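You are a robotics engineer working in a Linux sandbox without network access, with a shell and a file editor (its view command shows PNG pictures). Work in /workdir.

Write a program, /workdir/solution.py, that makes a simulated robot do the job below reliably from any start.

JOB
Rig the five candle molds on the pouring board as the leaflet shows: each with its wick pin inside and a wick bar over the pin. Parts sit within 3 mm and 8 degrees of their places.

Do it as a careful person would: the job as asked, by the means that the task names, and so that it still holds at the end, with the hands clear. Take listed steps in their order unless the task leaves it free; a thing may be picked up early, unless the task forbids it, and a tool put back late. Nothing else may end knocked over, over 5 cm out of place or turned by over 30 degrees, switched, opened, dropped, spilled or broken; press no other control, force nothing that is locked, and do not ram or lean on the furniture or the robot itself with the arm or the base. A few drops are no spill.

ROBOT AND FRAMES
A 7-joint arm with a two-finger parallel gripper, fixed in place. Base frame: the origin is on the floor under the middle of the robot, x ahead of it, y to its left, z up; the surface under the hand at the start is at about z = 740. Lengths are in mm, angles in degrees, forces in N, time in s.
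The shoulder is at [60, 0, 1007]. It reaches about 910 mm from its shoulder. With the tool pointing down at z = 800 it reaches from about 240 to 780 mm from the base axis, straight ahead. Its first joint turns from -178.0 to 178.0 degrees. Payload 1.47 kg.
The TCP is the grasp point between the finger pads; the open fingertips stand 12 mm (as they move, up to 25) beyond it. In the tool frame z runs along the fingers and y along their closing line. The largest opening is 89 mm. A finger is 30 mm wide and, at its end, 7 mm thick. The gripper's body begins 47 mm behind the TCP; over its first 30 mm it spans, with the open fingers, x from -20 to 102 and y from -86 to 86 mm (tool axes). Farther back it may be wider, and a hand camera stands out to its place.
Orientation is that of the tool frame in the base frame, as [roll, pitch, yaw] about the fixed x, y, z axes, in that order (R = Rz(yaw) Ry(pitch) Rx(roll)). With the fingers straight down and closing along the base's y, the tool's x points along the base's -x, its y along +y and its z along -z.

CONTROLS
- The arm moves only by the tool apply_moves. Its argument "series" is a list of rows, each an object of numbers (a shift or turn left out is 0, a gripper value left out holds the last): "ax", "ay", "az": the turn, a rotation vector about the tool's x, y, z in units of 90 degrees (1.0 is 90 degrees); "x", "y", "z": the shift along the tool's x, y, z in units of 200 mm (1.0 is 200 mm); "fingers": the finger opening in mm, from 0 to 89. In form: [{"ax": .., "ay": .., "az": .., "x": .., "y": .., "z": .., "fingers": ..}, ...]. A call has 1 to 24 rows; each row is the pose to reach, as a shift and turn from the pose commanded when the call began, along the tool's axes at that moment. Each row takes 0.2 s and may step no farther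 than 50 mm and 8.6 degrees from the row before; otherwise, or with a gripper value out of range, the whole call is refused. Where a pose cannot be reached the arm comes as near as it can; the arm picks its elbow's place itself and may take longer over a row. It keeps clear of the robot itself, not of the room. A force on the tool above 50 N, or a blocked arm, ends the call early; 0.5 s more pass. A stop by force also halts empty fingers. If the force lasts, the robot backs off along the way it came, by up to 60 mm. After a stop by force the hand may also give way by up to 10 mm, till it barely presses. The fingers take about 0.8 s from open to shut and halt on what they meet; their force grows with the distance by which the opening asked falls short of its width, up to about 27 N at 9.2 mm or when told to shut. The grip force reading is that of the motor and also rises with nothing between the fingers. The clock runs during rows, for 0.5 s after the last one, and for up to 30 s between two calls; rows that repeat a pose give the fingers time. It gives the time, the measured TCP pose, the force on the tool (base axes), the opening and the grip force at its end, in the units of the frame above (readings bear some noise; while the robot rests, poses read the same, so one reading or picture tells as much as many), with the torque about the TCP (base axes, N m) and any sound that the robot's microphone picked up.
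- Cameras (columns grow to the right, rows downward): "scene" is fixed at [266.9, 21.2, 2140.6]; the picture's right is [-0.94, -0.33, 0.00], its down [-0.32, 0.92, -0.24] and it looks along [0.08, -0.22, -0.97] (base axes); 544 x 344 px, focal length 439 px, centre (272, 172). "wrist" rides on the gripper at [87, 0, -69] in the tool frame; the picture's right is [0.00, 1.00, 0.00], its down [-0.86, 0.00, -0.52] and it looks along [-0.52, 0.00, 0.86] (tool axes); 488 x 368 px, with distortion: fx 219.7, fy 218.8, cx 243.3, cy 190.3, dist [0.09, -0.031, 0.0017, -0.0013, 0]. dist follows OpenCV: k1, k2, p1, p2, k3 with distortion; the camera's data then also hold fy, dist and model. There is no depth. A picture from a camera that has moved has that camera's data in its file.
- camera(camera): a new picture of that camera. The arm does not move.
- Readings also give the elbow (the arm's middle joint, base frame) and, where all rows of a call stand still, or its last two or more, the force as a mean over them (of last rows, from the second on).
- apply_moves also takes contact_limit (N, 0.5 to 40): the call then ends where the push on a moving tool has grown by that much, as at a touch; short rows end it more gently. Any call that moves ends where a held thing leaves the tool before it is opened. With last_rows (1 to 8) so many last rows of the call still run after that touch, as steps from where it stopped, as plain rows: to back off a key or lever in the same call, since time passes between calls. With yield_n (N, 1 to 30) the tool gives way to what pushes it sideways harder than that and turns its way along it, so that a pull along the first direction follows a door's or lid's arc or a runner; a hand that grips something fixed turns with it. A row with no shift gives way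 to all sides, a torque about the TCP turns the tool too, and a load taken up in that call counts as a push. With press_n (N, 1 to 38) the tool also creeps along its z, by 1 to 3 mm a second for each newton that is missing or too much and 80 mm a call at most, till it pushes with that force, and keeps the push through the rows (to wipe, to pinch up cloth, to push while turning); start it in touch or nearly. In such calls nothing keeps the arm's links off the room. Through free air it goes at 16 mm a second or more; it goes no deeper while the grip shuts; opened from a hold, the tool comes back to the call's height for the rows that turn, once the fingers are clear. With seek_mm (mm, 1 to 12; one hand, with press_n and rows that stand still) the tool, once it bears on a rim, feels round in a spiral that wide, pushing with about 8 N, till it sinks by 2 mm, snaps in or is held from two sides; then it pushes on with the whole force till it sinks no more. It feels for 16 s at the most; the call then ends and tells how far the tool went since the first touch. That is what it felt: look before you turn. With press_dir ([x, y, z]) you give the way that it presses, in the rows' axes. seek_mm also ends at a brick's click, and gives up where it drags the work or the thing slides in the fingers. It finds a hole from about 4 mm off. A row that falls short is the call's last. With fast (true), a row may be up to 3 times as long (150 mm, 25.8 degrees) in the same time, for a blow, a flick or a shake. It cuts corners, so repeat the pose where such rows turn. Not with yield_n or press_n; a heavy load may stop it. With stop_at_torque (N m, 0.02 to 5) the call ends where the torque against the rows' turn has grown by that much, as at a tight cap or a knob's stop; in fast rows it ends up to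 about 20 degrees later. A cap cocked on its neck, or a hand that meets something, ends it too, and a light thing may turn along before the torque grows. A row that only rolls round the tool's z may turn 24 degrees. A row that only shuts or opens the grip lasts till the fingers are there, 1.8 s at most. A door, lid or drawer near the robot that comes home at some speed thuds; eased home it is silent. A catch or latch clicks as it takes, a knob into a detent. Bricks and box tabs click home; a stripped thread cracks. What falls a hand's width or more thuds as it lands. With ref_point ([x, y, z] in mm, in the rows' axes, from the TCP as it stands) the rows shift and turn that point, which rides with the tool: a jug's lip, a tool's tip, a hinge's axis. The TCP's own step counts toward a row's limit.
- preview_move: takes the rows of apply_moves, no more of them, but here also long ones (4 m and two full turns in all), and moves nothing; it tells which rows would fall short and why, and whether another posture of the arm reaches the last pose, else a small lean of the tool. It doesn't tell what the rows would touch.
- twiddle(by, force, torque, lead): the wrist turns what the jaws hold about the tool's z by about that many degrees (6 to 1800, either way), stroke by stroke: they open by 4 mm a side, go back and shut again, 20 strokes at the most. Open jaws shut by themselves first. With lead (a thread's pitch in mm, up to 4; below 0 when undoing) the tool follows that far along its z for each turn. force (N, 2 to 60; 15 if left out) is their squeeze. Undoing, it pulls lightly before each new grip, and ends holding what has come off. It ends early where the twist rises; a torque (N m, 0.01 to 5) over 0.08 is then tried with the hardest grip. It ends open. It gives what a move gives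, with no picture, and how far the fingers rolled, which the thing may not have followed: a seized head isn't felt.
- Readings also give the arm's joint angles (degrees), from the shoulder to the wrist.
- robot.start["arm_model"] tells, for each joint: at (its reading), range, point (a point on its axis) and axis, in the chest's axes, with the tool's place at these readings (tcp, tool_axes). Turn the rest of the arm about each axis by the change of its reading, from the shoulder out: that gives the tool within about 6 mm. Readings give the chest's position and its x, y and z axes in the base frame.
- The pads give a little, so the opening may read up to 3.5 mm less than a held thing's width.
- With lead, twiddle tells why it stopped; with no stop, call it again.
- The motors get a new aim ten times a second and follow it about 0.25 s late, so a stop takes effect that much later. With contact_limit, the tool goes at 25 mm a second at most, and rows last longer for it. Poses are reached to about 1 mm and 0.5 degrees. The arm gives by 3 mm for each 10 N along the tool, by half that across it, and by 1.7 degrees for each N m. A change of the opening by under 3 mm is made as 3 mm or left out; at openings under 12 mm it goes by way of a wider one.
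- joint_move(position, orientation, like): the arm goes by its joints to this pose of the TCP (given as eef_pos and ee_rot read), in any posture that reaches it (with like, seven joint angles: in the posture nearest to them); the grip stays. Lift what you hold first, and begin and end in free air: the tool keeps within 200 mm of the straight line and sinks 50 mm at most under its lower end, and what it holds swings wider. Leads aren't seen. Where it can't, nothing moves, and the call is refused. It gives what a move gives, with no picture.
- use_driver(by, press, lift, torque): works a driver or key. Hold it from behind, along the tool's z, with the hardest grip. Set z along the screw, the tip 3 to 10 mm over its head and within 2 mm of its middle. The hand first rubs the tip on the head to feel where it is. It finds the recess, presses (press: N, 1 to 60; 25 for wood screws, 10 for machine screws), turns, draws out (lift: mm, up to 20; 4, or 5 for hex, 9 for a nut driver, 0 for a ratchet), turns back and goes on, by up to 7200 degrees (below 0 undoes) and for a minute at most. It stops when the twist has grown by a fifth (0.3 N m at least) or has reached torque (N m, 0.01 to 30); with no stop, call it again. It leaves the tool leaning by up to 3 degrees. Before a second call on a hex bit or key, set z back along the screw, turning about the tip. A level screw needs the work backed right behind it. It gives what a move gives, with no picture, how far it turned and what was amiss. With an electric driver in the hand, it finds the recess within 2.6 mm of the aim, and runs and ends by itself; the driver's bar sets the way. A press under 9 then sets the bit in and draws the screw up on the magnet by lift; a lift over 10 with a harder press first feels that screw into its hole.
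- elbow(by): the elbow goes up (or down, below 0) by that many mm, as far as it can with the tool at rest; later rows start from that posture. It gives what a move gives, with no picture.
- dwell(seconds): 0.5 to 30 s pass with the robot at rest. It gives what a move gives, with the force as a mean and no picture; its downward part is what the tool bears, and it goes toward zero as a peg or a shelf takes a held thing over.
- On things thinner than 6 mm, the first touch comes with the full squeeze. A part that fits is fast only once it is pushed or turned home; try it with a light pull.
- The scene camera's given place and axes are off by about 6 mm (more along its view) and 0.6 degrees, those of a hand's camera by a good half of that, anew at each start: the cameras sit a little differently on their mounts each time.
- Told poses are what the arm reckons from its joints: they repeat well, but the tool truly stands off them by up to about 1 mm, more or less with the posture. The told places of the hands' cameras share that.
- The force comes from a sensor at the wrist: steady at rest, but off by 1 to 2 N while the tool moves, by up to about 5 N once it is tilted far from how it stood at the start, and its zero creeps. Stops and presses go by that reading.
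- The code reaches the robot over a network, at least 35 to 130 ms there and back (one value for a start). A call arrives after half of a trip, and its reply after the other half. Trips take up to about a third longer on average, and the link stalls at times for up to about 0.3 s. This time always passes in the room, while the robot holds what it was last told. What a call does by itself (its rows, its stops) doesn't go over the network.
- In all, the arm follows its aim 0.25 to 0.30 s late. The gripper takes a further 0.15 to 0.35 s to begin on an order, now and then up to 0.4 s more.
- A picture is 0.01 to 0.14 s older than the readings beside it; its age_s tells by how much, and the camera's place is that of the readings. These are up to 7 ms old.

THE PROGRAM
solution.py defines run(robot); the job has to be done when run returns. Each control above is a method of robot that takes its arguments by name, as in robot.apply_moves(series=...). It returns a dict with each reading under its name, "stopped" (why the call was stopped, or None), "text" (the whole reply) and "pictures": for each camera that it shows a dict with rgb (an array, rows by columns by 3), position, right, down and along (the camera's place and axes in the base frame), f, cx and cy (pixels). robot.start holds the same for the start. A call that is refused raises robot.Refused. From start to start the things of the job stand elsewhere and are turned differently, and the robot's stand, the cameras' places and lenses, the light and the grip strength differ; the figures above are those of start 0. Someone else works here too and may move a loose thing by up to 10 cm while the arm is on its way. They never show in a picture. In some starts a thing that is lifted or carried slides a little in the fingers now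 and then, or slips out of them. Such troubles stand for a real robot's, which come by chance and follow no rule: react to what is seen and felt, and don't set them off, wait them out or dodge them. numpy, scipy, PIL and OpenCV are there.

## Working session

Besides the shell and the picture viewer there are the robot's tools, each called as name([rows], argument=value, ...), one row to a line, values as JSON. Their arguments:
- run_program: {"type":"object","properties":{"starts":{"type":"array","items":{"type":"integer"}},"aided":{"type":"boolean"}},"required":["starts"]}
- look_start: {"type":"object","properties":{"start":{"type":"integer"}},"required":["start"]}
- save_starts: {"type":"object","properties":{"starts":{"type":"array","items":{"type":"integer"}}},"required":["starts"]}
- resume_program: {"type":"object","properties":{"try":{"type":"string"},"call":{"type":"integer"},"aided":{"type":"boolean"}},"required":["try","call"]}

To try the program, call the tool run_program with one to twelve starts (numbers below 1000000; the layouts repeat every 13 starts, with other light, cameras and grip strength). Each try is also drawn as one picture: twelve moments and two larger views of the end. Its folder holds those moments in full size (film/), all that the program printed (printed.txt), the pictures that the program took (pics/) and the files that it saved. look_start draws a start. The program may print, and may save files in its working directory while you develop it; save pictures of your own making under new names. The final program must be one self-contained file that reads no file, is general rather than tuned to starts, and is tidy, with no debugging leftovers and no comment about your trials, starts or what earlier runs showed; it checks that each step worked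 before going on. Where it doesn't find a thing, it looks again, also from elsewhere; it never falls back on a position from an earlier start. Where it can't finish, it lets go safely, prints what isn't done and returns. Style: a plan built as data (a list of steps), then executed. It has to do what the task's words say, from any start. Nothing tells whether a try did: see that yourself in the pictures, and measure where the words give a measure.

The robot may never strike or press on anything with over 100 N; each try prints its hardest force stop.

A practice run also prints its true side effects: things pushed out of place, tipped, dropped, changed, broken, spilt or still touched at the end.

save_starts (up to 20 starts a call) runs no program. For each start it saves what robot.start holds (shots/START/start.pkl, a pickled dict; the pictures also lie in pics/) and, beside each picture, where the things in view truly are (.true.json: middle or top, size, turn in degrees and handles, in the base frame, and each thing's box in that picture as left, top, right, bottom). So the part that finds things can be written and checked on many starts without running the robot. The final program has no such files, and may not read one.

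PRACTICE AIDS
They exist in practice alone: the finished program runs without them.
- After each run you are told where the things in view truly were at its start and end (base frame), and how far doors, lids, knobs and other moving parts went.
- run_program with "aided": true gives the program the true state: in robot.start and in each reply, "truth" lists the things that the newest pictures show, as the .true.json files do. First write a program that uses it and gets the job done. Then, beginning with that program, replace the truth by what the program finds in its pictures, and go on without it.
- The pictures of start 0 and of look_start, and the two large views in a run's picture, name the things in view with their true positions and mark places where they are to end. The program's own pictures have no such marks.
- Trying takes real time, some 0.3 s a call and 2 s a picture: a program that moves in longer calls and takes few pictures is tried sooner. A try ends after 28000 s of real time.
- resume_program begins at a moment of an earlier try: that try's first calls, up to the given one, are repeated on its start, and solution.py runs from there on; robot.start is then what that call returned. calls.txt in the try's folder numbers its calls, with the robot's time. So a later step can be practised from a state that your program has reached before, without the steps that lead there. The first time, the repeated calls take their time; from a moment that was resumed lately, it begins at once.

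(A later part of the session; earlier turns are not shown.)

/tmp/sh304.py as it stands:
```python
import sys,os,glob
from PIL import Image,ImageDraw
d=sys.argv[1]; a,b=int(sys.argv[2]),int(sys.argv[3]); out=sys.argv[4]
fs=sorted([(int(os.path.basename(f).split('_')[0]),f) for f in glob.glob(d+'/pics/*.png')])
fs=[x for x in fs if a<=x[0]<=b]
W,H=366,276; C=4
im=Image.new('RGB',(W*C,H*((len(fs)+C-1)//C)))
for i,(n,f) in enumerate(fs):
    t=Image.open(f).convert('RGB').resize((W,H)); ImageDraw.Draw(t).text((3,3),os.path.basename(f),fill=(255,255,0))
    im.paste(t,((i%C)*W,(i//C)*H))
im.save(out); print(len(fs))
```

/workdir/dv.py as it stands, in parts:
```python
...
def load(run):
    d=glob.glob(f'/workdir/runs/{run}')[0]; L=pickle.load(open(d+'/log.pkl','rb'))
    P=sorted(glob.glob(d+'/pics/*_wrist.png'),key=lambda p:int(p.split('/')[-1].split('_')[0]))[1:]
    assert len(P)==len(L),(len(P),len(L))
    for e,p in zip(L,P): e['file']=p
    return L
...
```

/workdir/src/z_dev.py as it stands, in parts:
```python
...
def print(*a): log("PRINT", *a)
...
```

View /tmp/a.png

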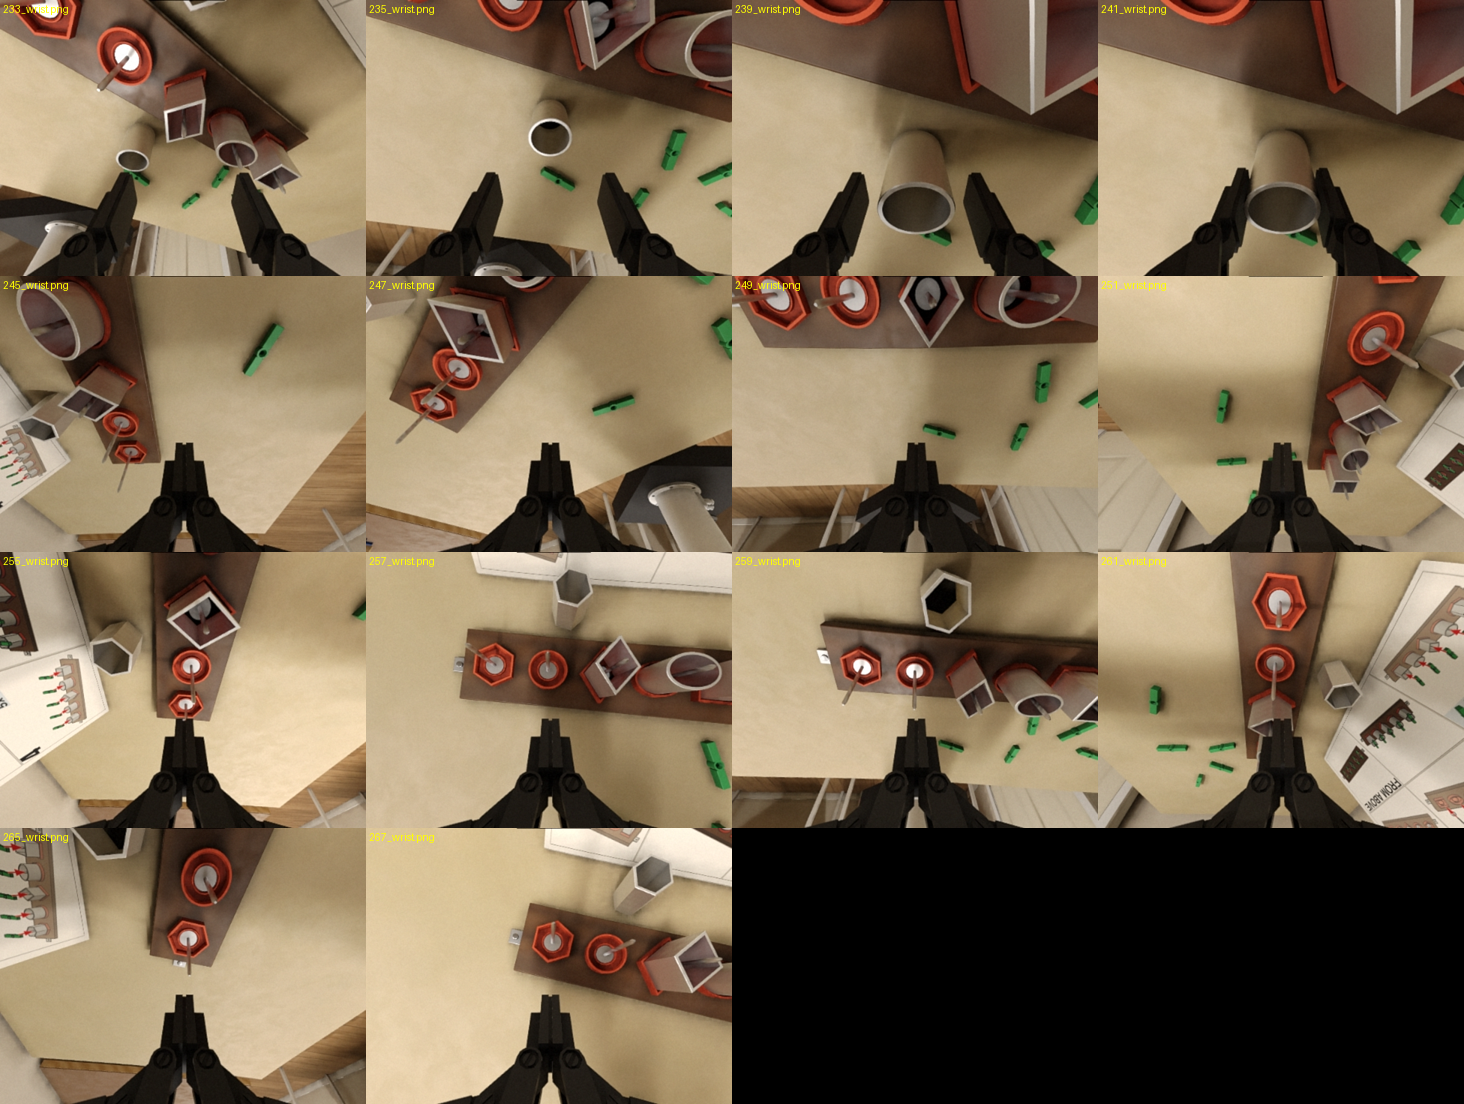

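```bash
cd /workdir/runs/026_start304; ls pics | grep scene.png | sort -n | tr '\n' ' '; echo; python3 - <<'E'
import glob,json,os
fs=sorted([(int(os.path.basename(f).split('_')[0]),f) for f in glob.glob('pics/*wrist.json')])
low=[(n,[round(v) for v in json.load(open(f))['position']]) for n,f in fs if n>241 and json.load(open(f))['position'][2]<900]
print(low[:40])
E
```

```text
000_scene.png 001_scene.png 
[(1610, [645, -504, 887]), (1612, [645, -504, 887]), (1630, [199, -631, 837]), (1632, [199, -631, 837]), (1650, [232, -466, 838]), (1652, [233, -466, 837]), (1670, [-15, -594, 838]), (1672, [-15, -594, 838]), (1689, [371, -273, 838]), (1691, [371, -273, 838])]
```

```bash
cd /workdir; cp solution.py /tmp/final_keep.py; cat > solution.py <<'E'
def run(robot):
    print(robot.start.get("text", "")[:300])
    robot.dwell(seconds=5)
    robot.camera(camera="scene")
E
sed -n '195,219p' runs/026_start304/calls.txt | tr '\n' ';'
```

```text
195 366.8 s apply_moves;196 368.4 s apply_moves;197 368.6 s camera;198 371.0 s apply_moves;199 371.1 s camera;200 373.7 s apply_moves;201 378.0 s apply_moves;202 378.2 s camera;203 380.6 s apply_moves;204 380.7 s camera;205 382.3 s apply_moves;206 384.4 s dwell;207 388.8 s apply_moves;208 388.9 s camera;209 391.2 s apply_moves;210 391.4 s camera;211 393.9 s apply_moves;212 394.0 s camera;213 397.7 s apply_moves;214 397.9 s camera;215 409.2 s apply_moves;216 410.8 s apply_moves;217 410.9 s camera;218 415.2 s apply_moves;219 415.3 s camera;
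```

resume_program(try="026_start304", call=217)

```text
start 304: the program ran to its end; ended at 417 s after 2 calls; force stops 0; side effects: mold round on the floor; picture: runs/027_start304/film.png
truly, at the start (base frame, mm): wick pin middle [411.0, -768.0, 784.0], turned -44.0 degrees; wick pin middle [229.0, -403.0, 784.0], turned 92.0 degrees; wick pin middle [321.0, -461.0, 784.0], turned 154.0 degrees; wick pin middle [148.0, -660.0, 784.0], turned -53.0 degrees; wick pin middle [311.0, -682.0, 784.0], turned -138.0 degrees; hexagonal mold middle [581.0, -472.0, 772.0], turned -56.0 degrees; round mold middle [400.0, -353.0, 772.0], turned -101.0 degrees; diamond mold middle [657.0, -114.0, 772.0], turned -178.0 degrees; oval mold middle [501.0, -225.0, 772.0], turned -28.0 degrees; square mold middle [317.0, -191.0, 772.0], turned 50.0 degrees; wick bar middle [505.0, -542.0, 746.0], turned -103.0 degrees; wick bar middle [62.0, -554.0, 746.0], turned 27.0 degrees; wick bar middle [292.0, -308.0, 746.0], turned 24.0 degrees; wick bar middle [260.0, -487.0, 746.0], turned -24.0 degrees; wick bar middle [168.0, -409.0, 746.0], turned 139.0 degrees
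truly, at the end (base frame, mm): wick pin middle [583.0, -328.0, 805.0], turned -14.0 degrees; wick pin middle [470.0, -441.0, 805.0], turned -23.0 degrees; wick pin middle [526.0, -385.0, 805.0], turned -107.0 degrees; hexagonal mold middle [581.0, -472.0, 772.0], turned -56.0 degrees; diamond mold middle [470.0, -441.0, 793.0], turned -135.0 degrees; oval mold middle [413.0, -498.0, 793.0], turned -135.0 degrees; square mold middle [356.0, -555.0, 793.0], turned -45.0 degrees; wick bar middle [180.0, -548.0, 746.0], turned -77.0 degrees; wick bar middle [62.0, -554.0, 746.0], turned 27.0 degrees; wick bar middle [292.0, -308.0, 746.0], turned 24.0 degrees; wick bar middle [260.0, -487.0, 746.0], turned -24.0 degrees; wick bar middle [168.0, -409.0, 746.0], turned 139.0 degrees; leaflet middle [645.0, -617.0, 873.0], turned -135.0 degrees
taken
```

```bash
cd /workdir; cp /tmp/final_keep.py solution.py; md5sum solution.py lib.py old/final_v2.py
```

```text
ab8804314bd3d7a3219f33b4fcfe792b  solution.py
ab8804314bd3d7a3219f33b4fcfe792b  lib.py
ab8804314bd3d7a3219f33b4fcfe792b  old/final_v2.py
```

run_program(starts=[400,401,402,403,404,405,406,407,408,409,410,411])

```text
start 400: the program ran to its end; ended at 684 s after 369 calls; force stops 0; side effects: none; picture: runs/028_start400/film.png
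truly, at the start (base frame, mm): wick pin middle [617.0, 105.0, 784.0], turned 148.0 degrees; wick pin middle [633.0, -300.0, 784.0], turned 65.0 degrees; wick pin middle [511.0, -210.0, 784.0], turned 139.0 degrees; wick pin middle [598.0, -405.0, 784.0], turned 152.0 degrees; wick pin middle [783.0, -221.0, 784.0], turned -178.0 degrees; hexagonal mold middle [488.0, 158.0, 772.0], turned -53.0 degrees; round mold middle [597.0, 410.0, 772.0], turned -21.0 degrees; diamond mold middle [507.0, 344.0, 772.0], turned -45.0 degrees; oval mold middle [783.0, 261.0, 772.0], turned 126.0 degrees; square mold middle [524.0, 66.0, 772.0], turned -88.0 degrees; wick bar middle [561.0, -26.0, 746.0], turned -19.0 degrees; wick bar middle [570.0, -110.0, 746.0], turned -107.0 degrees; wick bar middle [563.0, -228.0, 746.0], turned -74.0 degrees; wick bar middle [452.0, -18.0, 746.0], turned 73.0 degrees; wick bar middle [790.0, 4.0, 746.0], turned 106.0 degrees
truly, at the end (base frame, mm): wick pin middle [694.0, -60.0, 805.0], turned 133.0 degrees; wick pin middle [694.0, -140.0, 805.0], turned 83.0 degrees; wick pin middle [694.0, 20.0, 805.0], turned 169.0 degrees; wick pin middle [694.0, 100.0, 805.0], turned -163.0 degrees; wick pin middle [694.0, 180.0, 805.0], turned -149.0 degrees; hexagonal mold middle [694.0, 181.0, 793.0], turned -30.0 degrees; round mold middle [694.0, 100.0, 793.0], turned -6.0 degrees; diamond mold middle [694.0, 20.0, 793.0], turned -90.0 degrees; oval mold middle [694.0, -61.0, 793.0], turned 90.0 degrees; square mold middle [694.0, -140.0, 793.0], turned 180.0 degrees; wick bar middle [694.0, -60.0, 832.0], turned 0.0 degrees; wick bar middle [695.0, 100.0, 832.0], turned -180.0 degrees; wick bar middle [694.0, -140.0, 832.0], turned 0.0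 degrees; wick bar middle [694.0, 20.0, 832.0], turned 0.0 degrees; wick bar middle [695.0, 181.0, 832.0], turned -180.0 degrees
All five molds are rigged.

start 401: the program ran to its end; ended at 624 s after 352 calls; force stops 0; side effects: none; picture: runs/028_start401/film.png
truly, at the start (base frame, mm): wick pin middle [617.0, -215.0, 784.0], turned -46.0 degrees; wick pin middle [688.0, -352.0, 784.0], turned 63.0 degrees; wick pin middle [811.0, -242.0, 784.0], turned 146.0 degrees; wick pin middle [371.0, -117.0, 784.0], turned 20.0 degrees; wick pin middle [544.0, 90.0, 784.0], turned 179.0 degrees; hexagonal mold middle [501.0, 449.0, 772.0], turned 50.0 degrees; round mold middle [523.0, 224.0, 772.0], turned -82.0 degrees; diamond mold middle [426.0, 232.0, 772.0], turned 165.0 degrees; oval mold middle [485.0, 5.0, 772.0], turned 16.0 degrees; square mold middle [746.0, 248.0, 772.0], turned 49.0 degrees; wick bar middle [742.0, -28.0, 746.0], turned -175.0 degrees; wick bar middle [513.0, -135.0, 746.0], turned 58.0 degrees; wick bar middle [494.0, -327.0, 746.0], turned -176.0 degrees; wick bar middle [683.0, -247.0, 746.0], turned 117.0 degrees; wick bar middle [754.0, 99.0, 746.0], turned 61.0 degrees
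truly, at the end (base frame, mm): wick pin middle [644.0, 70.0, 805.0], turned -31.0 degrees; wick pin middle [644.0, 150.0, 805.0], turned 108.0 degrees; wick pin middle [644.0, 230.0, 805.0], turned 177.0 degrees; wick pin middle [644.0, -10.0, 805.0], turned 35.0 degrees; wick pin middle [644.0, -90.0, 805.0], turned 149.0 degrees; hexagonal mold middle [644.0, 230.0, 793.0], turned 90.0 degrees; round mold middle [644.0, 150.0, 793.0], turned -67.0 degrees; diamond mold middle [645.0, 70.0, 793.0], turned 90.0 degrees; oval mold middle [644.0, -10.0, 793.0], turned -91.0 degrees; square mold middle [644.0, -91.0, 793.0], turned -90.0 degrees; wick bar middle [645.0, -90.0, 832.0], turned -180.0 degrees; wick bar middle [645.0, 150.0, 832.0], turned -1.0 degrees; wick bar middle [644.0, -10.0, 832.0], turned 180.0 degrees; wick bar middle [644.0, 70.0, 832.0], turned 180.0 degrees; wick bar middle [645.0, 230.0, 832.0], turned 0.0 degrees
All five molds are rigged.

start 402: the program ran to its end; ended at 641 s after 357 calls; force stops 0; side effects: none; picture: runs/028_start402/film.png
truly, at the start (base frame, mm): wick pin middle [201.0, -525.0, 784.0], turned -118.0 degrees; wick pin middle [131.0, -756.0, 784.0], turned 59.0 degrees; wick pin middle [416.0, -592.0, 784.0], turned 138.0 degrees; wick pin middle [293.0, -779.0, 784.0], turned -165.0 degrees; wick pin middle [178.0, -616.0, 784.0], turned 20.0 degrees; hexagonal mold middle [188.0, -436.0, 772.0], turned 133.0 degrees; round mold middle [440.0, -310.0, 772.0], turned -123.0 degrees; diamond mold middle [472.0, -127.0, 772.0], turned 58.0 degrees; oval mold middle [710.0, -205.0, 772.0], turned 114.0 degrees; square mold middle [298.0, -353.0, 772.0], turned 50.0 degrees;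 wick bar middle [360.0, -326.0, 746.0], turned 108.0 degrees; wick bar middle [398.0, -222.0, 746.0], turned -170.0 degrees; wick bar middle [509.0, -558.0, 746.0], turned -131.0 degrees; wick bar middle [95.0, -690.0, 746.0], turned 67.0 degrees; wick bar middle [269.0, -422.0, 746.0], turned -49.0 degrees
truly, at the end (base frame, mm): wick pin middle [321.0, -589.0, 805.0], turned -103.0 degrees; wick pin middle [491.0, -420.0, 805.0], turned 104.0 degrees; wick pin middle [434.0, -476.0, 805.0], turned 153.0 degrees; wick pin middle [547.0, -363.0, 805.0], turned -120.0 degrees; wick pin middle [378.0, -533.0, 805.0], turned 39.0 degrees; hexagonal mold middle [547.0, -364.0, 793.0], turned -135.0 degrees; round mold middle [491.0, -420.0, 793.0], turned -78.0 degrees; diamond mold middle [434.0, -477.0, 793.0], turned 45.0 degrees; oval mold middle [377.0, -533.0, 793.0], turned 45.0 degrees; square mold middle [321.0, -590.0, 793.0], turned -45.0 degrees; wick bar middle [377.0, -533.0, 832.0], turned 134.0 degrees; wick bar middle [434.0, -477.0, 832.0], turned 134.0 degrees; wick bar middle [547.0, -363.0, 832.0], turned -45.0 degrees; wick bar middle [491.0, -421.0, 832.0], turned 134.0 degrees; wick bar middle [322.0, -590.0, 832.0], turned -46.0 degrees
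All five molds are rigged.

start 403: the program ran to its end; ended at 597 s after 340 calls; force stops 0; side effects: none; picture: runs/028_start403/film.png
truly, at the start (base frame, mm): wick pin middle [302.0, -351.0, 784.0], turned 156.0 degrees; wick pin middle [226.0, -712.0, 784.0], turned -151.0 degrees; wick pin middle [250.0, -446.0, 784.0], turned 103.0 degrees; wick pin middle [425.0, -625.0, 784.0], turned -65.0 degrees; wick pin middle [130.0, -446.0, 784.0], turned 8.0 degrees; hexagonal mold middle [352.0, -445.0, 772.0], turned -174.0 degrees; round mold middle [591.0, -22.0, 772.0], turned 112.0 degrees; diamond mold middle [672.0, -200.0, 772.0], turned -128.0 degrees; oval mold middle [710.0, -311.0, 772.0], turned -93.0 degrees; square mold middle [328.0, -127.0, 772.0], turned 90.0 degrees; wick bar middle [425.0, -341.0, 746.0], turned -51.0 degrees; wick bar middle [528.0, -181.0, 746.0], turned 123.0 degrees; wick bar middle [217.0, -580.0, 746.0], turned 69.0 degrees; wick bar middle [352.0, -249.0, 746.0], turned 140.0 degrees; wick bar middle [79.0, -501.0, 746.0], turned -11.0 degrees
truly, at the end (base frame, mm): wick pin middle [356.0, -554.0, 805.0], turned 157.0 degrees; wick pin middle [582.0, -328.0, 805.0], turned -106.0 degrees; wick pin middle [470.0, -441.0, 805.0], turned 119.0 degrees; wick pin middle [526.0, -385.0, 805.0], turned -50.0 degrees; wick pin middle [413.0, -497.0, 805.0], turned 23.0 degrees; hexagonal mold middle [582.0, -328.0, 793.0], turned -75.0 degrees; round mold middle [526.0, -385.0, 793.0], turned 112.0 degrees; diamond mold middle [469.0, -442.0, 793.0], turned -135.0 degrees; oval mold middle [413.0, -498.0, 793.0], turned -135.0 degrees; square mold middle [356.0, -555.0, 793.0],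 turned -45.0 degrees; wick bar middle [583.0, -327.0, 832.0], turned -45.0 degrees; wick bar middle [413.0, -498.0, 832.0], turned 135.0 degrees; wick bar middle [470.0, -441.0, 832.0], turned 135.0 degrees; wick bar middle [356.0, -555.0, 832.0], turned 135.0 degrees; wick bar middle [526.0, -385.0, 832.0], turned -46.0 degrees
All five molds are rigged.

start 404: the program ran to its end; ended at 623 s after 355 calls; force stops 0; side effects: none; picture: runs/028_start404/film.png
truly, at the start (base frame, mm): wick pin middle [269.0, -319.0, 784.0], turned -162.0 degrees; wick pin middle [386.0, -685.0, 784.0], turned 167.0 degrees; wick pin middle [399.0, -281.0, 784.0], turned 93.0 degrees; wick pin middle [251.0, -447.0, 784.0], turned 84.0 degrees; wick pin middle [308.0, -464.0, 784.0], turned -91.0 degrees; hexagonal mold middle [579.0, -53.0, 772.0], turned 170.0 degrees; round mold middle [740.0, -241.0, 772.0], turned 111.0 degrees; diamond mold middle [713.0, -143.0, 772.0], turned 131.0 degrees; oval mold middle [546.0, -502.0, 772.0], turned 12.0 degrees; square mold middle [504.0, -157.0, 772.0], turned 26.0 degrees; wick bar middle [210.0, -543.0, 746.0], turned 48.0 degrees; wick bar middle [348.0, -352.0, 746.0], turned -155.0 degrees; wick bar middle [602.0, -436.0, 746.0], turned -36.0 degrees; wick bar middle [376.0, -772.0, 746.0], turned 144.0 degrees; wick bar middle [221.0, -627.0, 746.0], turned -71.0 degrees
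truly, at the end (base frame, mm): wick pin middle [413.0, -498.0, 805.0], turned -162.0 degrees; wick pin middle [583.0, -328.0, 805.0], turned -162.0 degrees; wick pin middle [469.0, -441.0, 805.0], turned 93.0 degrees; wick pin middle [526.0, -384.0, 805.0], turned 99.0 degrees; wick pin middle [356.0, -554.0, 805.0], turned -92.0 degrees; hexagonal mold middle [583.0, -328.0, 793.0], turned 165.0 degrees; round mold middle [526.0, -384.0, 793.0], turned 126.0 degrees; diamond mold middle [470.0, -441.0, 793.0], turned 45.0 degrees; oval mold middle [413.0, -498.0, 793.0], turned -135.0 degrees; square mold middle [356.0, -554.0, 793.0], turned -45.0 degrees; wick bar middle [470.0, -441.0, 832.0], turned 135.0 degrees; wick bar middle [526.0, -385.0, 832.0], turned 135.0 degrees; wick bar middle [357.0, -554.0, 832.0], turned -45.0 degrees; wick bar middle [583.0, -328.0, 832.0], turned 135.0 degrees; wick bar middle [413.0, -498.0, 832.0], turned -45.0 degrees
All five molds are rigged.

start 405: the program ran to its end; ended at 631 s after 363 calls; force stops 0; side effects: none; picture: runs/028_start405/film.png
truly, at the start (base frame, mm): wick pin middle [348.0, -371.0, 784.0], turned 96.0 degrees; wick pin middle [263.0, -315.0, 784.0], turned 171.0 degrees; wick pin middle [295.0, -466.0, 784.0], turned -128.0 degrees; wick pin middle [271.0, -567.0, 784.0], turned 103.0 degrees; wick pin middle [411.0, -660.0, 784.0], turned 109.0 degrees; hexagonal mold middle [724.0, -197.0, 772.0], turned -109.0 degrees; round mold middle [831.0, -151.0, 772.0], turned -85.0 degrees; diamond mold middle [531.0, 14.0, 772.0], turned -156.0 degrees; oval mold middle [583.0, -122.0, 772.0], turned -149.0 degrees; square mold middle [699.0, -334.0, 772.0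], turned 85.0 degrees; wick bar middle [603.0, -453.0, 746.0], turned 80.0 degrees; wick bar middle [259.0, -231.0, 746.0], turned 90.0 degrees; wick bar middle [141.0, -422.0, 746.0], turned 96.0 degrees; wick bar middle [460.0, -178.0, 746.0], turned -36.0 degrees; wick bar middle [166.0, -616.0, 746.0], turned -111.0 degrees; leaflet middle [676.0, -582.0, 873.0], turned -136.0 degrees
truly, at the end (base frame, mm): wick pin middle [561.0, -349.0, 805.0], turned 112.0 degrees; wick pin middle [392.0, -519.0, 805.0], turned 172.0 degrees; wick pin middle [449.0, -462.0, 805.0], turned -113.0 degrees; wick pin middle [505.0, -405.0, 805.0], turned 133.0 degrees; wick pin middle [618.0, -293.0, 805.0], turned 139.0 degrees; hexagonal mold middle [617.0, -292.0, 793.0], turned -75.0 degrees; round mold middle [562.0, -349.0, 793.0], turned -56.0 degrees; diamond mold middle [505.0, -406.0, 793.0], turned -135.0 degrees; oval mold middle [449.0, -462.0, 793.0], turned 45.0 degrees; square mold middle [392.0, -519.0, 793.0], turned 45.0 degrees; wick bar middle [618.0, -293.0, 832.0], turned 135.0 degrees; wick bar middle [561.0, -349.0, 832.0], turned 135.0 degrees; wick bar middle [392.0, -519.0, 832.0], turned 135.0 degrees; wick bar middle [449.0, -463.0, 832.0], turned -45.0 degrees; wick bar middle [505.0, -406.0, 832.0], turned -45.0 degrees
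All five molds are rigged.

start 406: the program ran to its end; ended at 895 s after 452 calls; force stops 0; side effects: none; picture: runs/028_start406/film.png
truly, at the start (base frame, mm): wick pin middle [199.0, -406.0, 784.0], turned -1.0 degrees; wick pin middle [165.0, -496.0, 784.0], turned 180.0 degrees; wick pin middle [273.0, -616.0, 784.0], turned -18.0 degrees; wick pin middle [435.0, -618.0, 784.0], turned 111.0 degrees; wick pin middle [128.0, -662.0, 784.0], turned 19.0 degrees; hexagonal mold middle [524.0, -137.0, 772.0], turned 152.0 degrees; round mold middle [752.0, -342.0, 772.0], turned -73.0 degrees; diamond mold middle [675.0, -143.0, 772.0], turned 10.0 degrees; oval mold middle [604.0, -207.0, 772.0], turned 141.0 degrees; square mold middle [408.0, -177.0, 772.0], turned 95.0 degrees; wick bar middle [449.0, -259.0, 746.0], turned -87.0 degrees; wick bar middle [402.0, -343.0, 746.0], turned -153.0 degrees; wick bar middle [279.0, -435.0, 746.0], turned -176.0 degrees; wick bar middle [251.0, -334.0, 746.0], turned 50.0 degrees; wick bar middle [533.0, -508.0, 746.0], turned 132.0 degrees
truly, at the end (base frame, mm): wick pin middle [412.0, -498.0, 805.0], turned 14.0 degrees; wick pin middle [356.0, -554.0, 805.0], turned -165.0 degrees; wick pin middle [469.0, -442.0, 805.0], turned 12.0 degrees; wick pin middle [583.0, -328.0, 805.0], turned 141.0 degrees; wick pin middle [526.0, -385.0, 805.0], turned 127.0 degrees; hexagonal mold middle [583.0, -328.0, 793.0], turned 165.0 degrees; round mold middle [526.0, -384.0, 793.0], turned -43.0 degrees; diamond mold middle [470.0, -442.0, 793.0], turned 45.0 degrees; oval mold middle [413.0, -498.0, 793.0], turned 45.0 degrees; square mold middle [356.0, -554.0, 793.0], turned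 -45.0 degrees; wick bar middle [413.0, -498.0, 832.0], turned -44.0 degrees; wick bar middle [583.0, -328.0, 832.0], turned 135.0 degrees; wick bar middle [469.0, -442.0, 832.0], turned 135.0 degrees; wick bar middle [527.0, -385.0, 832.0], turned 135.0 degrees; wick bar middle [356.0, -555.0, 832.0], turned 135.0 degrees
pin in the round seat: stopped in row 6: the held thing left the tool; the commanded pose is now the measured one
oval in the oval seat: stopped in row 8: the held thing left the tool; the commanded pose is now the measured one
bar in the round seat: the bar is not between the fingers
All five molds are rigged.

start 407: the program ran to its end; ended at 713 s after 370 calls; force stops 0; side effects: none; picture: runs/028_start407/film.png
truly, at the start (base frame, mm): wick pin middle [838.0, -363.0, 784.0], turned -50.0 degrees; wick pin middle [502.0, -118.0, 784.0], turned -109.0 degrees; wick pin middle [616.0, -419.0, 784.0], turned 3.0 degrees; wick pin middle [434.0, -166.0, 784.0], turned -174.0 degrees; wick pin middle [447.0, -236.0, 784.0], turned -6.0 degrees; hexagonal mold middle [430.0, -68.0, 772.0], turned 10.0 degrees; round mold middle [795.0, 298.0, 772.0], turned -140.0 degrees; diamond mold middle [495.0, 186.0, 772.0], turned 176.0 degrees; oval mold middle [755.0, 102.0, 772.0], turned -98.0 degrees; square mold middle [740.0, -21.0, 772.0], turned -94.0 degrees; wick bar middle [569.0, -2.0, 746.0], turned -65.0 degrees; wick bar middle [510.0, -255.0, 746.0], turned 141.0 degrees; wick bar middle [447.0, -352.0, 746.0], turned 64.0 degrees; wick bar middle [515.0, 5.0, 746.0], turned -76.0 degrees; wick bar middle [752.0, -223.0, 746.0], turned -102.0 degrees; leaflet middle [893.0, -30.0, 873.0], turned -90.0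 degrees
truly, at the end (base frame, mm): wick pin middle [644.0, 130.0, 805.0], turned -20.0 degrees; wick pin middle [643.0, -190.0, 805.0], turned -110.0 degrees; wick pin middle [643.0, 50.0, 805.0], turned 33.0 degrees; wick pin middle [643.0, -30.0, 805.0], turned -143.0 degrees; wick pin middle [644.0, -110.0, 805.0], turned 9.0 degrees; hexagonal mold middle [643.0, 130.0, 793.0], turned 90.0 degrees; round mold middle [644.0, 50.0, 793.0], turned -95.0 degrees; diamond mold middle [643.0, -30.0, 793.0], turned 90.0 degrees; oval mold middle [644.0, -111.0, 793.0], turned 90.0 degrees; square mold middle [644.0, -191.0, 793.0], turned -180.0 degrees; wick bar middle [644.0, 130.0, 832.0], turned -1.0 degrees; wick bar middle [644.0, -190.0, 832.0], turned 180.0 degrees; wick bar middle [644.0, -110.0, 832.0], turned -180.0 degrees; wick bar middle [644.0, 50.0, 832.0], turned 0.0 degrees; wick bar middle [644.0, -30.0, 832.0], turned -180.0 degrees
bar in the square seat: the bar is not between the fingers
All five molds are rigged.

start 408: the program ran to its end; ended at 664 s after 369 calls; force stops 0; side effects: none; picture: runs/028_start408/film.png
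truly, at the start (base frame, mm): wick pin middle [411.0, -768.0, 784.0], turned -44.0 degrees; wick pin middle [229.0, -403.0, 784.0], turned 92.0 degrees; wick pin middle [321.0, -461.0, 784.0], turned 154.0 degrees; wick pin middle [148.0, -660.0, 784.0], turned -53.0 degrees; wick pin middle [311.0, -682.0, 784.0], turned -138.0 degrees; hexagonal mold middle [581.0, -472.0, 772.0], turned -56.0 degrees; round mold middle [400.0, -353.0, 772.0], turned -101.0 degrees; diamond mold middle [657.0, -114.0, 772.0], turned -178.0 degrees; oval mold middle [501.0, -225.0, 772.0], turned -28.0 degrees; square mold middle [317.0, -191.0, 772.0], turned 50.0 degrees; wick bar middle [505.0, -542.0, 746.0], turned -103.0 degrees; wick bar middle [62.0, -554.0, 746.0], turned 27.0 degrees; wick bar middle [292.0, -308.0, 746.0], turned 24.0 degrees; wick bar middle [260.0, -487.0, 746.0], turned -24.0 degrees; wick bar middle [168.0, -409.0, 746.0], turned 139.0 degrees
truly, at the end (base frame, mm): wick pin middle [583.0, -328.0, 805.0], turned -14.0 degrees; wick pin middle [413.0, -497.0, 805.0], turned 91.0 degrees; wick pin middle [356.0, -554.0, 805.0], turned 154.0 degrees; wick pin middle [470.0, -441.0, 805.0], turned -23.0 degrees; wick pin middle [526.0, -384.0, 805.0], turned -107.0 degrees; hexagonal mold middle [582.0, -328.0, 793.0], turned -15.0 degrees; round mold middle [526.0, -384.0, 793.0], turned -71.0 degrees; diamond mold middle [470.0, -441.0, 793.0], turned -135.0 degrees; oval mold middle [413.0, -497.0, 793.0], turned -135.0 degrees; square mold middle [357.0, -555.0, 793.0], turned -45.0 degrees; wick bar middle [357.0, -555.0, 832.0], turned -45.0 degrees; wick bar middle [470.0, -441.0, 832.0], turned 136.0 degrees; wick bar middle [526.0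, -384.0, 832.0], turned -45.0 degrees; wick bar middle [583.0, -329.0, 832.0], turned -45.0 degrees; wick bar middle [413.0, -498.0, 832.0], turned 135.0 degrees
square in the square seat: the hand met something above the square
All five molds are rigged.

start 409: the program ran to its end; ended at 580 s after 344 calls; force stops 0; side effects: none; picture: runs/028_start409/film.png
truly, at the start (base frame, mm): wick pin middle [335.0, -637.0, 784.0], turned 60.0 degrees; wick pin middle [250.0, -616.0, 784.0], turned -43.0 degrees; wick pin middle [150.0, -457.0, 784.0], turned -59.0 degrees; wick pin middle [218.0, -564.0, 784.0], turned 126.0 degrees; wick pin middle [225.0, -464.0, 784.0], turned 21.0 degrees; hexagonal mold middle [517.0, -265.0, 772.0], turned -5.0 degrees; round mold middle [718.0, -70.0, 772.0], turned -87.0 degrees; diamond mold middle [744.0, -241.0, 772.0], turned 60.0 degrees; oval mold middle [649.0, -403.0, 772.0], turned 105.0 degrees; square mold middle [340.0, -421.0, 772.0], turned -63.0 degrees; wick bar middle [498.0, -173.0, 746.0], turned -166.0 degrees; wick bar middle [360.0, -239.0, 746.0], turned -135.0 degrees; wick bar middle [545.0, -505.0, 746.0], turned -123.0 degrees; wick bar middle [314.0, -325.0, 746.0], turned -73.0 degrees; wick bar middle [395.0, -295.0, 746.0], turned -13.0 degrees
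truly, at the end (base frame, mm): wick pin middle [618.0, -293.0, 805.0], turned 90.0 degrees; wick pin middle [448.0, -462.0, 805.0], turned -13.0 degrees; wick pin middle [505.0, -406.0, 805.0], turned -29.0 degrees; wick pin middle [391.0, -519.0, 805.0], turned 140.0 degrees; wick pin middle [561.0, -350.0, 805.0], turned 66.0 degrees; hexagonal mold middle [618.0, -293.0, 793.0], turned 45.0 degrees; round mold middle [561.0, -349.0, 793.0], turned -87.0 degrees; diamond mold middle [505.0, -407.0, 793.0], turned 45.0 degrees; oval mold middle [449.0, -463.0, 793.0], turned 45.0 degrees; square mold middle [392.0, -520.0, 793.0], turned -135.0 degrees; wick bar middle [505.0, -406.0, 832.0], turned 135.0 degrees; wick bar middle [562.0, -350.0, 832.0], turned 135.0 degrees; wick bar middle [618.0, -293.0, 832.0], turned -45.0 degrees; wick bar middle [392.0, -519.0, 832.0], turned -45.0 degrees; wick bar middle [449.0, -463.0, 832.0], turned -45.0 degrees
All five molds are rigged.

start 410: the program ran to its end; ended at 617 s after 351 calls; force stops 0; side effects: none; picture: runs/028_start410/film.png
truly, at the start (base frame, mm): wick pin middle [237.0, -677.0, 784.0], turned -148.0 degrees; wick pin middle [314.0, -725.0, 784.0], turned -24.0 degrees; wick pin middle [443.0, -573.0, 784.0], turned -137.0 degrees; wick pin middle [198.0, -611.0, 784.0], turned 10.0 degrees; wick pin middle [162.0, -377.0, 784.0], turned -141.0 degrees; hexagonal mold middle [716.0, -261.0, 772.0], turned -107.0 degrees; round mold middle [763.0, -431.0, 772.0], turned 170.0 degrees; diamond mold middle [501.0, -77.0, 772.0], turned -149.0 degrees; oval mold middle [569.0, -237.0, 772.0], turned -98.0 degrees; square mold middle [405.0, -217.0, 772.0],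 turned -45.0 degrees; wick bar middle [560.0, -492.0, 746.0], turned -36.0 degrees; wick bar middle [380.0, -337.0, 746.0], turned 112.0 degrees; wick bar middle [228.0, -313.0, 746.0], turned -4.0 degrees; wick bar middle [188.0, -513.0, 746.0], turned -137.0 degrees; wick bar middle [254.0, -406.0, 746.0], turned -149.0 degrees
truly, at the end (base frame, mm): wick pin middle [434.0, -477.0, 805.0], turned -118.0 degrees; wick pin middle [548.0, -364.0, 805.0], turned 21.0 degrees; wick pin middle [490.0, -420.0, 805.0], turned -123.0 degrees; wick pin middle [378.0, -533.0, 805.0], turned 25.0 degrees; wick pin middle [321.0, -590.0, 805.0], turned -126.0 degrees; hexagonal mold middle [547.0, -364.0, 793.0], turned -75.0 degrees; round mold middle [491.0, -420.0, 793.0], turned -175.0 degrees; diamond mold middle [435.0, -477.0, 793.0], turned -136.0 degrees; oval mold middle [377.0, -533.0, 793.0], turned -135.0 degrees; square mold middle [321.0, -590.0, 793.0], turned -135.0 degrees; wick bar middle [322.0, -590.0, 832.0], turned -45.0 degrees; wick bar middle [377.0, -533.0, 832.0], turned 135.0 degrees; wick bar middle [434.0, -477.0, 832.0], turned -45.0 degrees; wick bar middle [491.0, -420.0, 832.0], turned -45.0 degrees; wick bar middle [548.0, -364.0, 832.0], turned -45.0 degrees
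All five molds are rigged.

start 411: the program ran to its end; ended at 605 s after 350 calls; force stops 0; side effects: none; picture: runs/028_start411/film.png
truly, at the start (base frame, mm): wick pin middle [759.0, -267.0, 784.0], turned 141.0 degrees; wick pin middle [462.0, -189.0, 784.0], turned -178.0 degrees; wick pin middle [637.0, -304.0, 784.0], turned -149.0 degrees; wick pin middle [532.0, -252.0, 784.0], turned -162.0 degrees; wick pin middle [444.0, -28.0, 784.0], turned -15.0 degrees; hexagonal mold middle [736.0, 220.0, 772.0], turned 64.0 degrees; round mold middle [538.0, 153.0, 772.0], turned 94.0 degrees; diamond mold middle [650.0, 299.0, 772.0], turned 94.0 degrees; oval mold middle [397.0, 90.0, 772.0], turned 145.0 degrees; square mold middle [744.0, -64.0, 772.0], turned -116.0 degrees; wick bar middle [465.0, 216.0, 746.0], turned 28.0 degrees; wick bar middle [518.0, 45.0, 746.0], turned 143.0 degrees; wick bar middle [743.0, -168.0, 746.0], turned 64.0 degrees; wick bar middle [775.0, -388.0, 746.0], turned -57.0 degrees; wick bar middle [555.0, -110.0, 746.0], turned 95.0 degrees
truly, at the end (base frame, mm): wick pin middle [644.0, 129.0, 805.0], turned 171.0 degrees; wick pin middle [644.0, 50.0, 805.0], turned -148.0 degrees; wick pin middle [644.0, -110.0, 805.0], turned -133.0 degrees; wick pin middle [643.0, -190.0, 805.0], turned -147.0 degrees; wick pin middle [644.0, -30.0, 805.0], turned -16.0 degrees; hexagonal mold middle [644.0, 130.0, 793.0], turned 90.0 degrees; round mold middle [644.0, 50.0, 793.0], turned 124.0 degrees; diamond mold middle [644.0, -30.0, 793.0], turned 90.0 degrees; oval mold middle [644.0, -111.0, 793.0], turned 91.0 degrees; square mold middle [644.0, -191.0, 793.0], turned 180.0 degrees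; wick bar middle [644.0, -190.0, 832.0], turned 0.0 degrees; wick bar middle [645.0, -110.0, 832.0], turned -180.0 degrees; wick bar middle [645.0, 129.0, 832.0], turned 0.0 degrees; wick bar middle [644.0, 50.0, 832.0], turned 0.0 degrees; wick bar middle [644.0, -30.0, 832.0], turned -179.0 degrees
All five molds are rigged.
```

View /workdir/runs/028_start406/film.png

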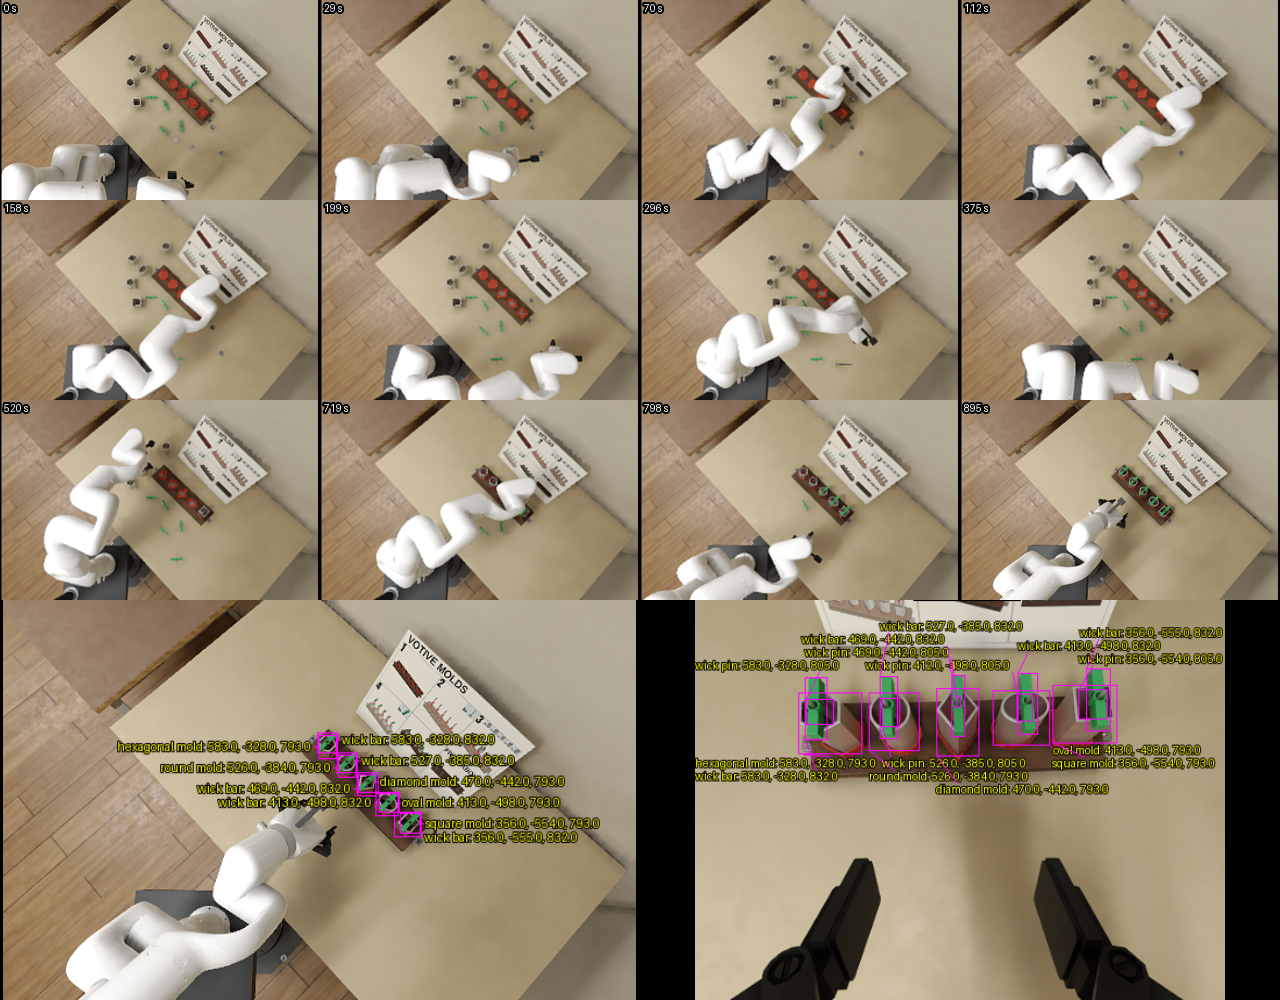

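```bash
cd /workdir; grep -n -B14 -A6 "met something above" solution.py | head -70; python3 /tmp/sh304.py runs/028_start408 150 190 /tmp/a.png; for s in 300 301 302 303 305 306 307 308 309 310 311; do echo "$s: $(grep -v 'All five' runs/026_start$s/printed.txt | cut -c1-70 | tr '\n' '|')"; done
```

```text
1606-                    for yaw in yaws), key=lambda fit: fit.support)
1607-
1608-    def pick(self, part, grasp, slot=None):
1609-        """Takes a part and lifts it."""
1610-        arm, upright = self.arm, not part.fallen
1611-        if upright and part in self.bench.loose:
1612-            part, grasp = self.choose([self.confirm(part, grasp)], slot)
1613-        if grasp is None:
1614-            raise Trouble(f"the {part.kind} can't be taken")
1615-        tool = grasp.tool
1616-        above = shifted(tool, 48 * unit(UP - tool[:3, 1] * tool[2, 1]))
1617-        self.travel(self.planner.raised(above), grasp.opening)
1618-        if arm.feel(above, tool, force=6) > 3:
1619-            self.planner.failures.append(tool)
1620:            raise Trouble(f"the hand met something above the {part.kind}")
1621-        if upright and (fit := self.fit_in_fingers(part)).support < 0.3 < fit.seen:
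1622-            self.bench.forget(part)
1623-            raise Trouble(f"the {part.kind} is not between the fingers")
1624-        arm.grip(0)
1625-        self.bench.forget(part)
1626-        if arm.opening < 0.4 * grasp.width or arm.opening > grasp.width + 6:
12
300: pin in the oval seat: stopped in row 8: the held thing left the tool; |square in the square seat: the square is not between the fingers|hexagon in the hexagon seat: stopped in row 10: the held thing left th|
301: 
302: 
303: pin in the diamond seat: stopped in row 5: the held thing left the too|bar in the diamond seat: stopped in row 6: the held thing left the too|
305: 
306: bar in the round seat: the bar is not between the fingers|
307: 
308: 
309: pin in the round seat: stopped in row 10: the held thing left the tool|square in the square seat: stopped in row 4: the held thing left the t|round in the round seat: stopped in row 10: the held thing left the to|bar in the square seat: the bar is not between the fingers|bar in the round seat: stopped in row 9: the held thing left the tool;|
310: 
311: 
```

View /tmp/a.png

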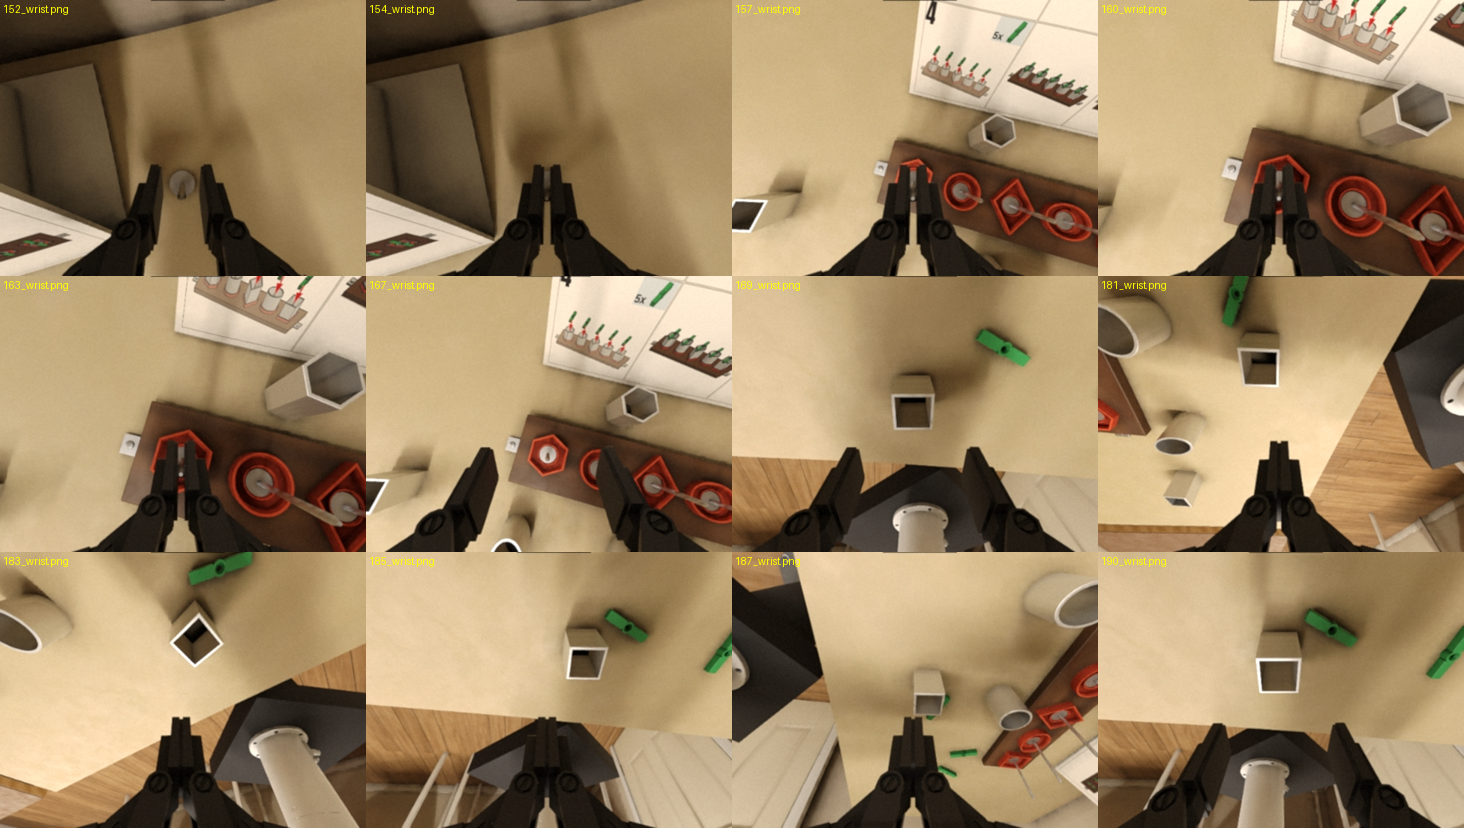

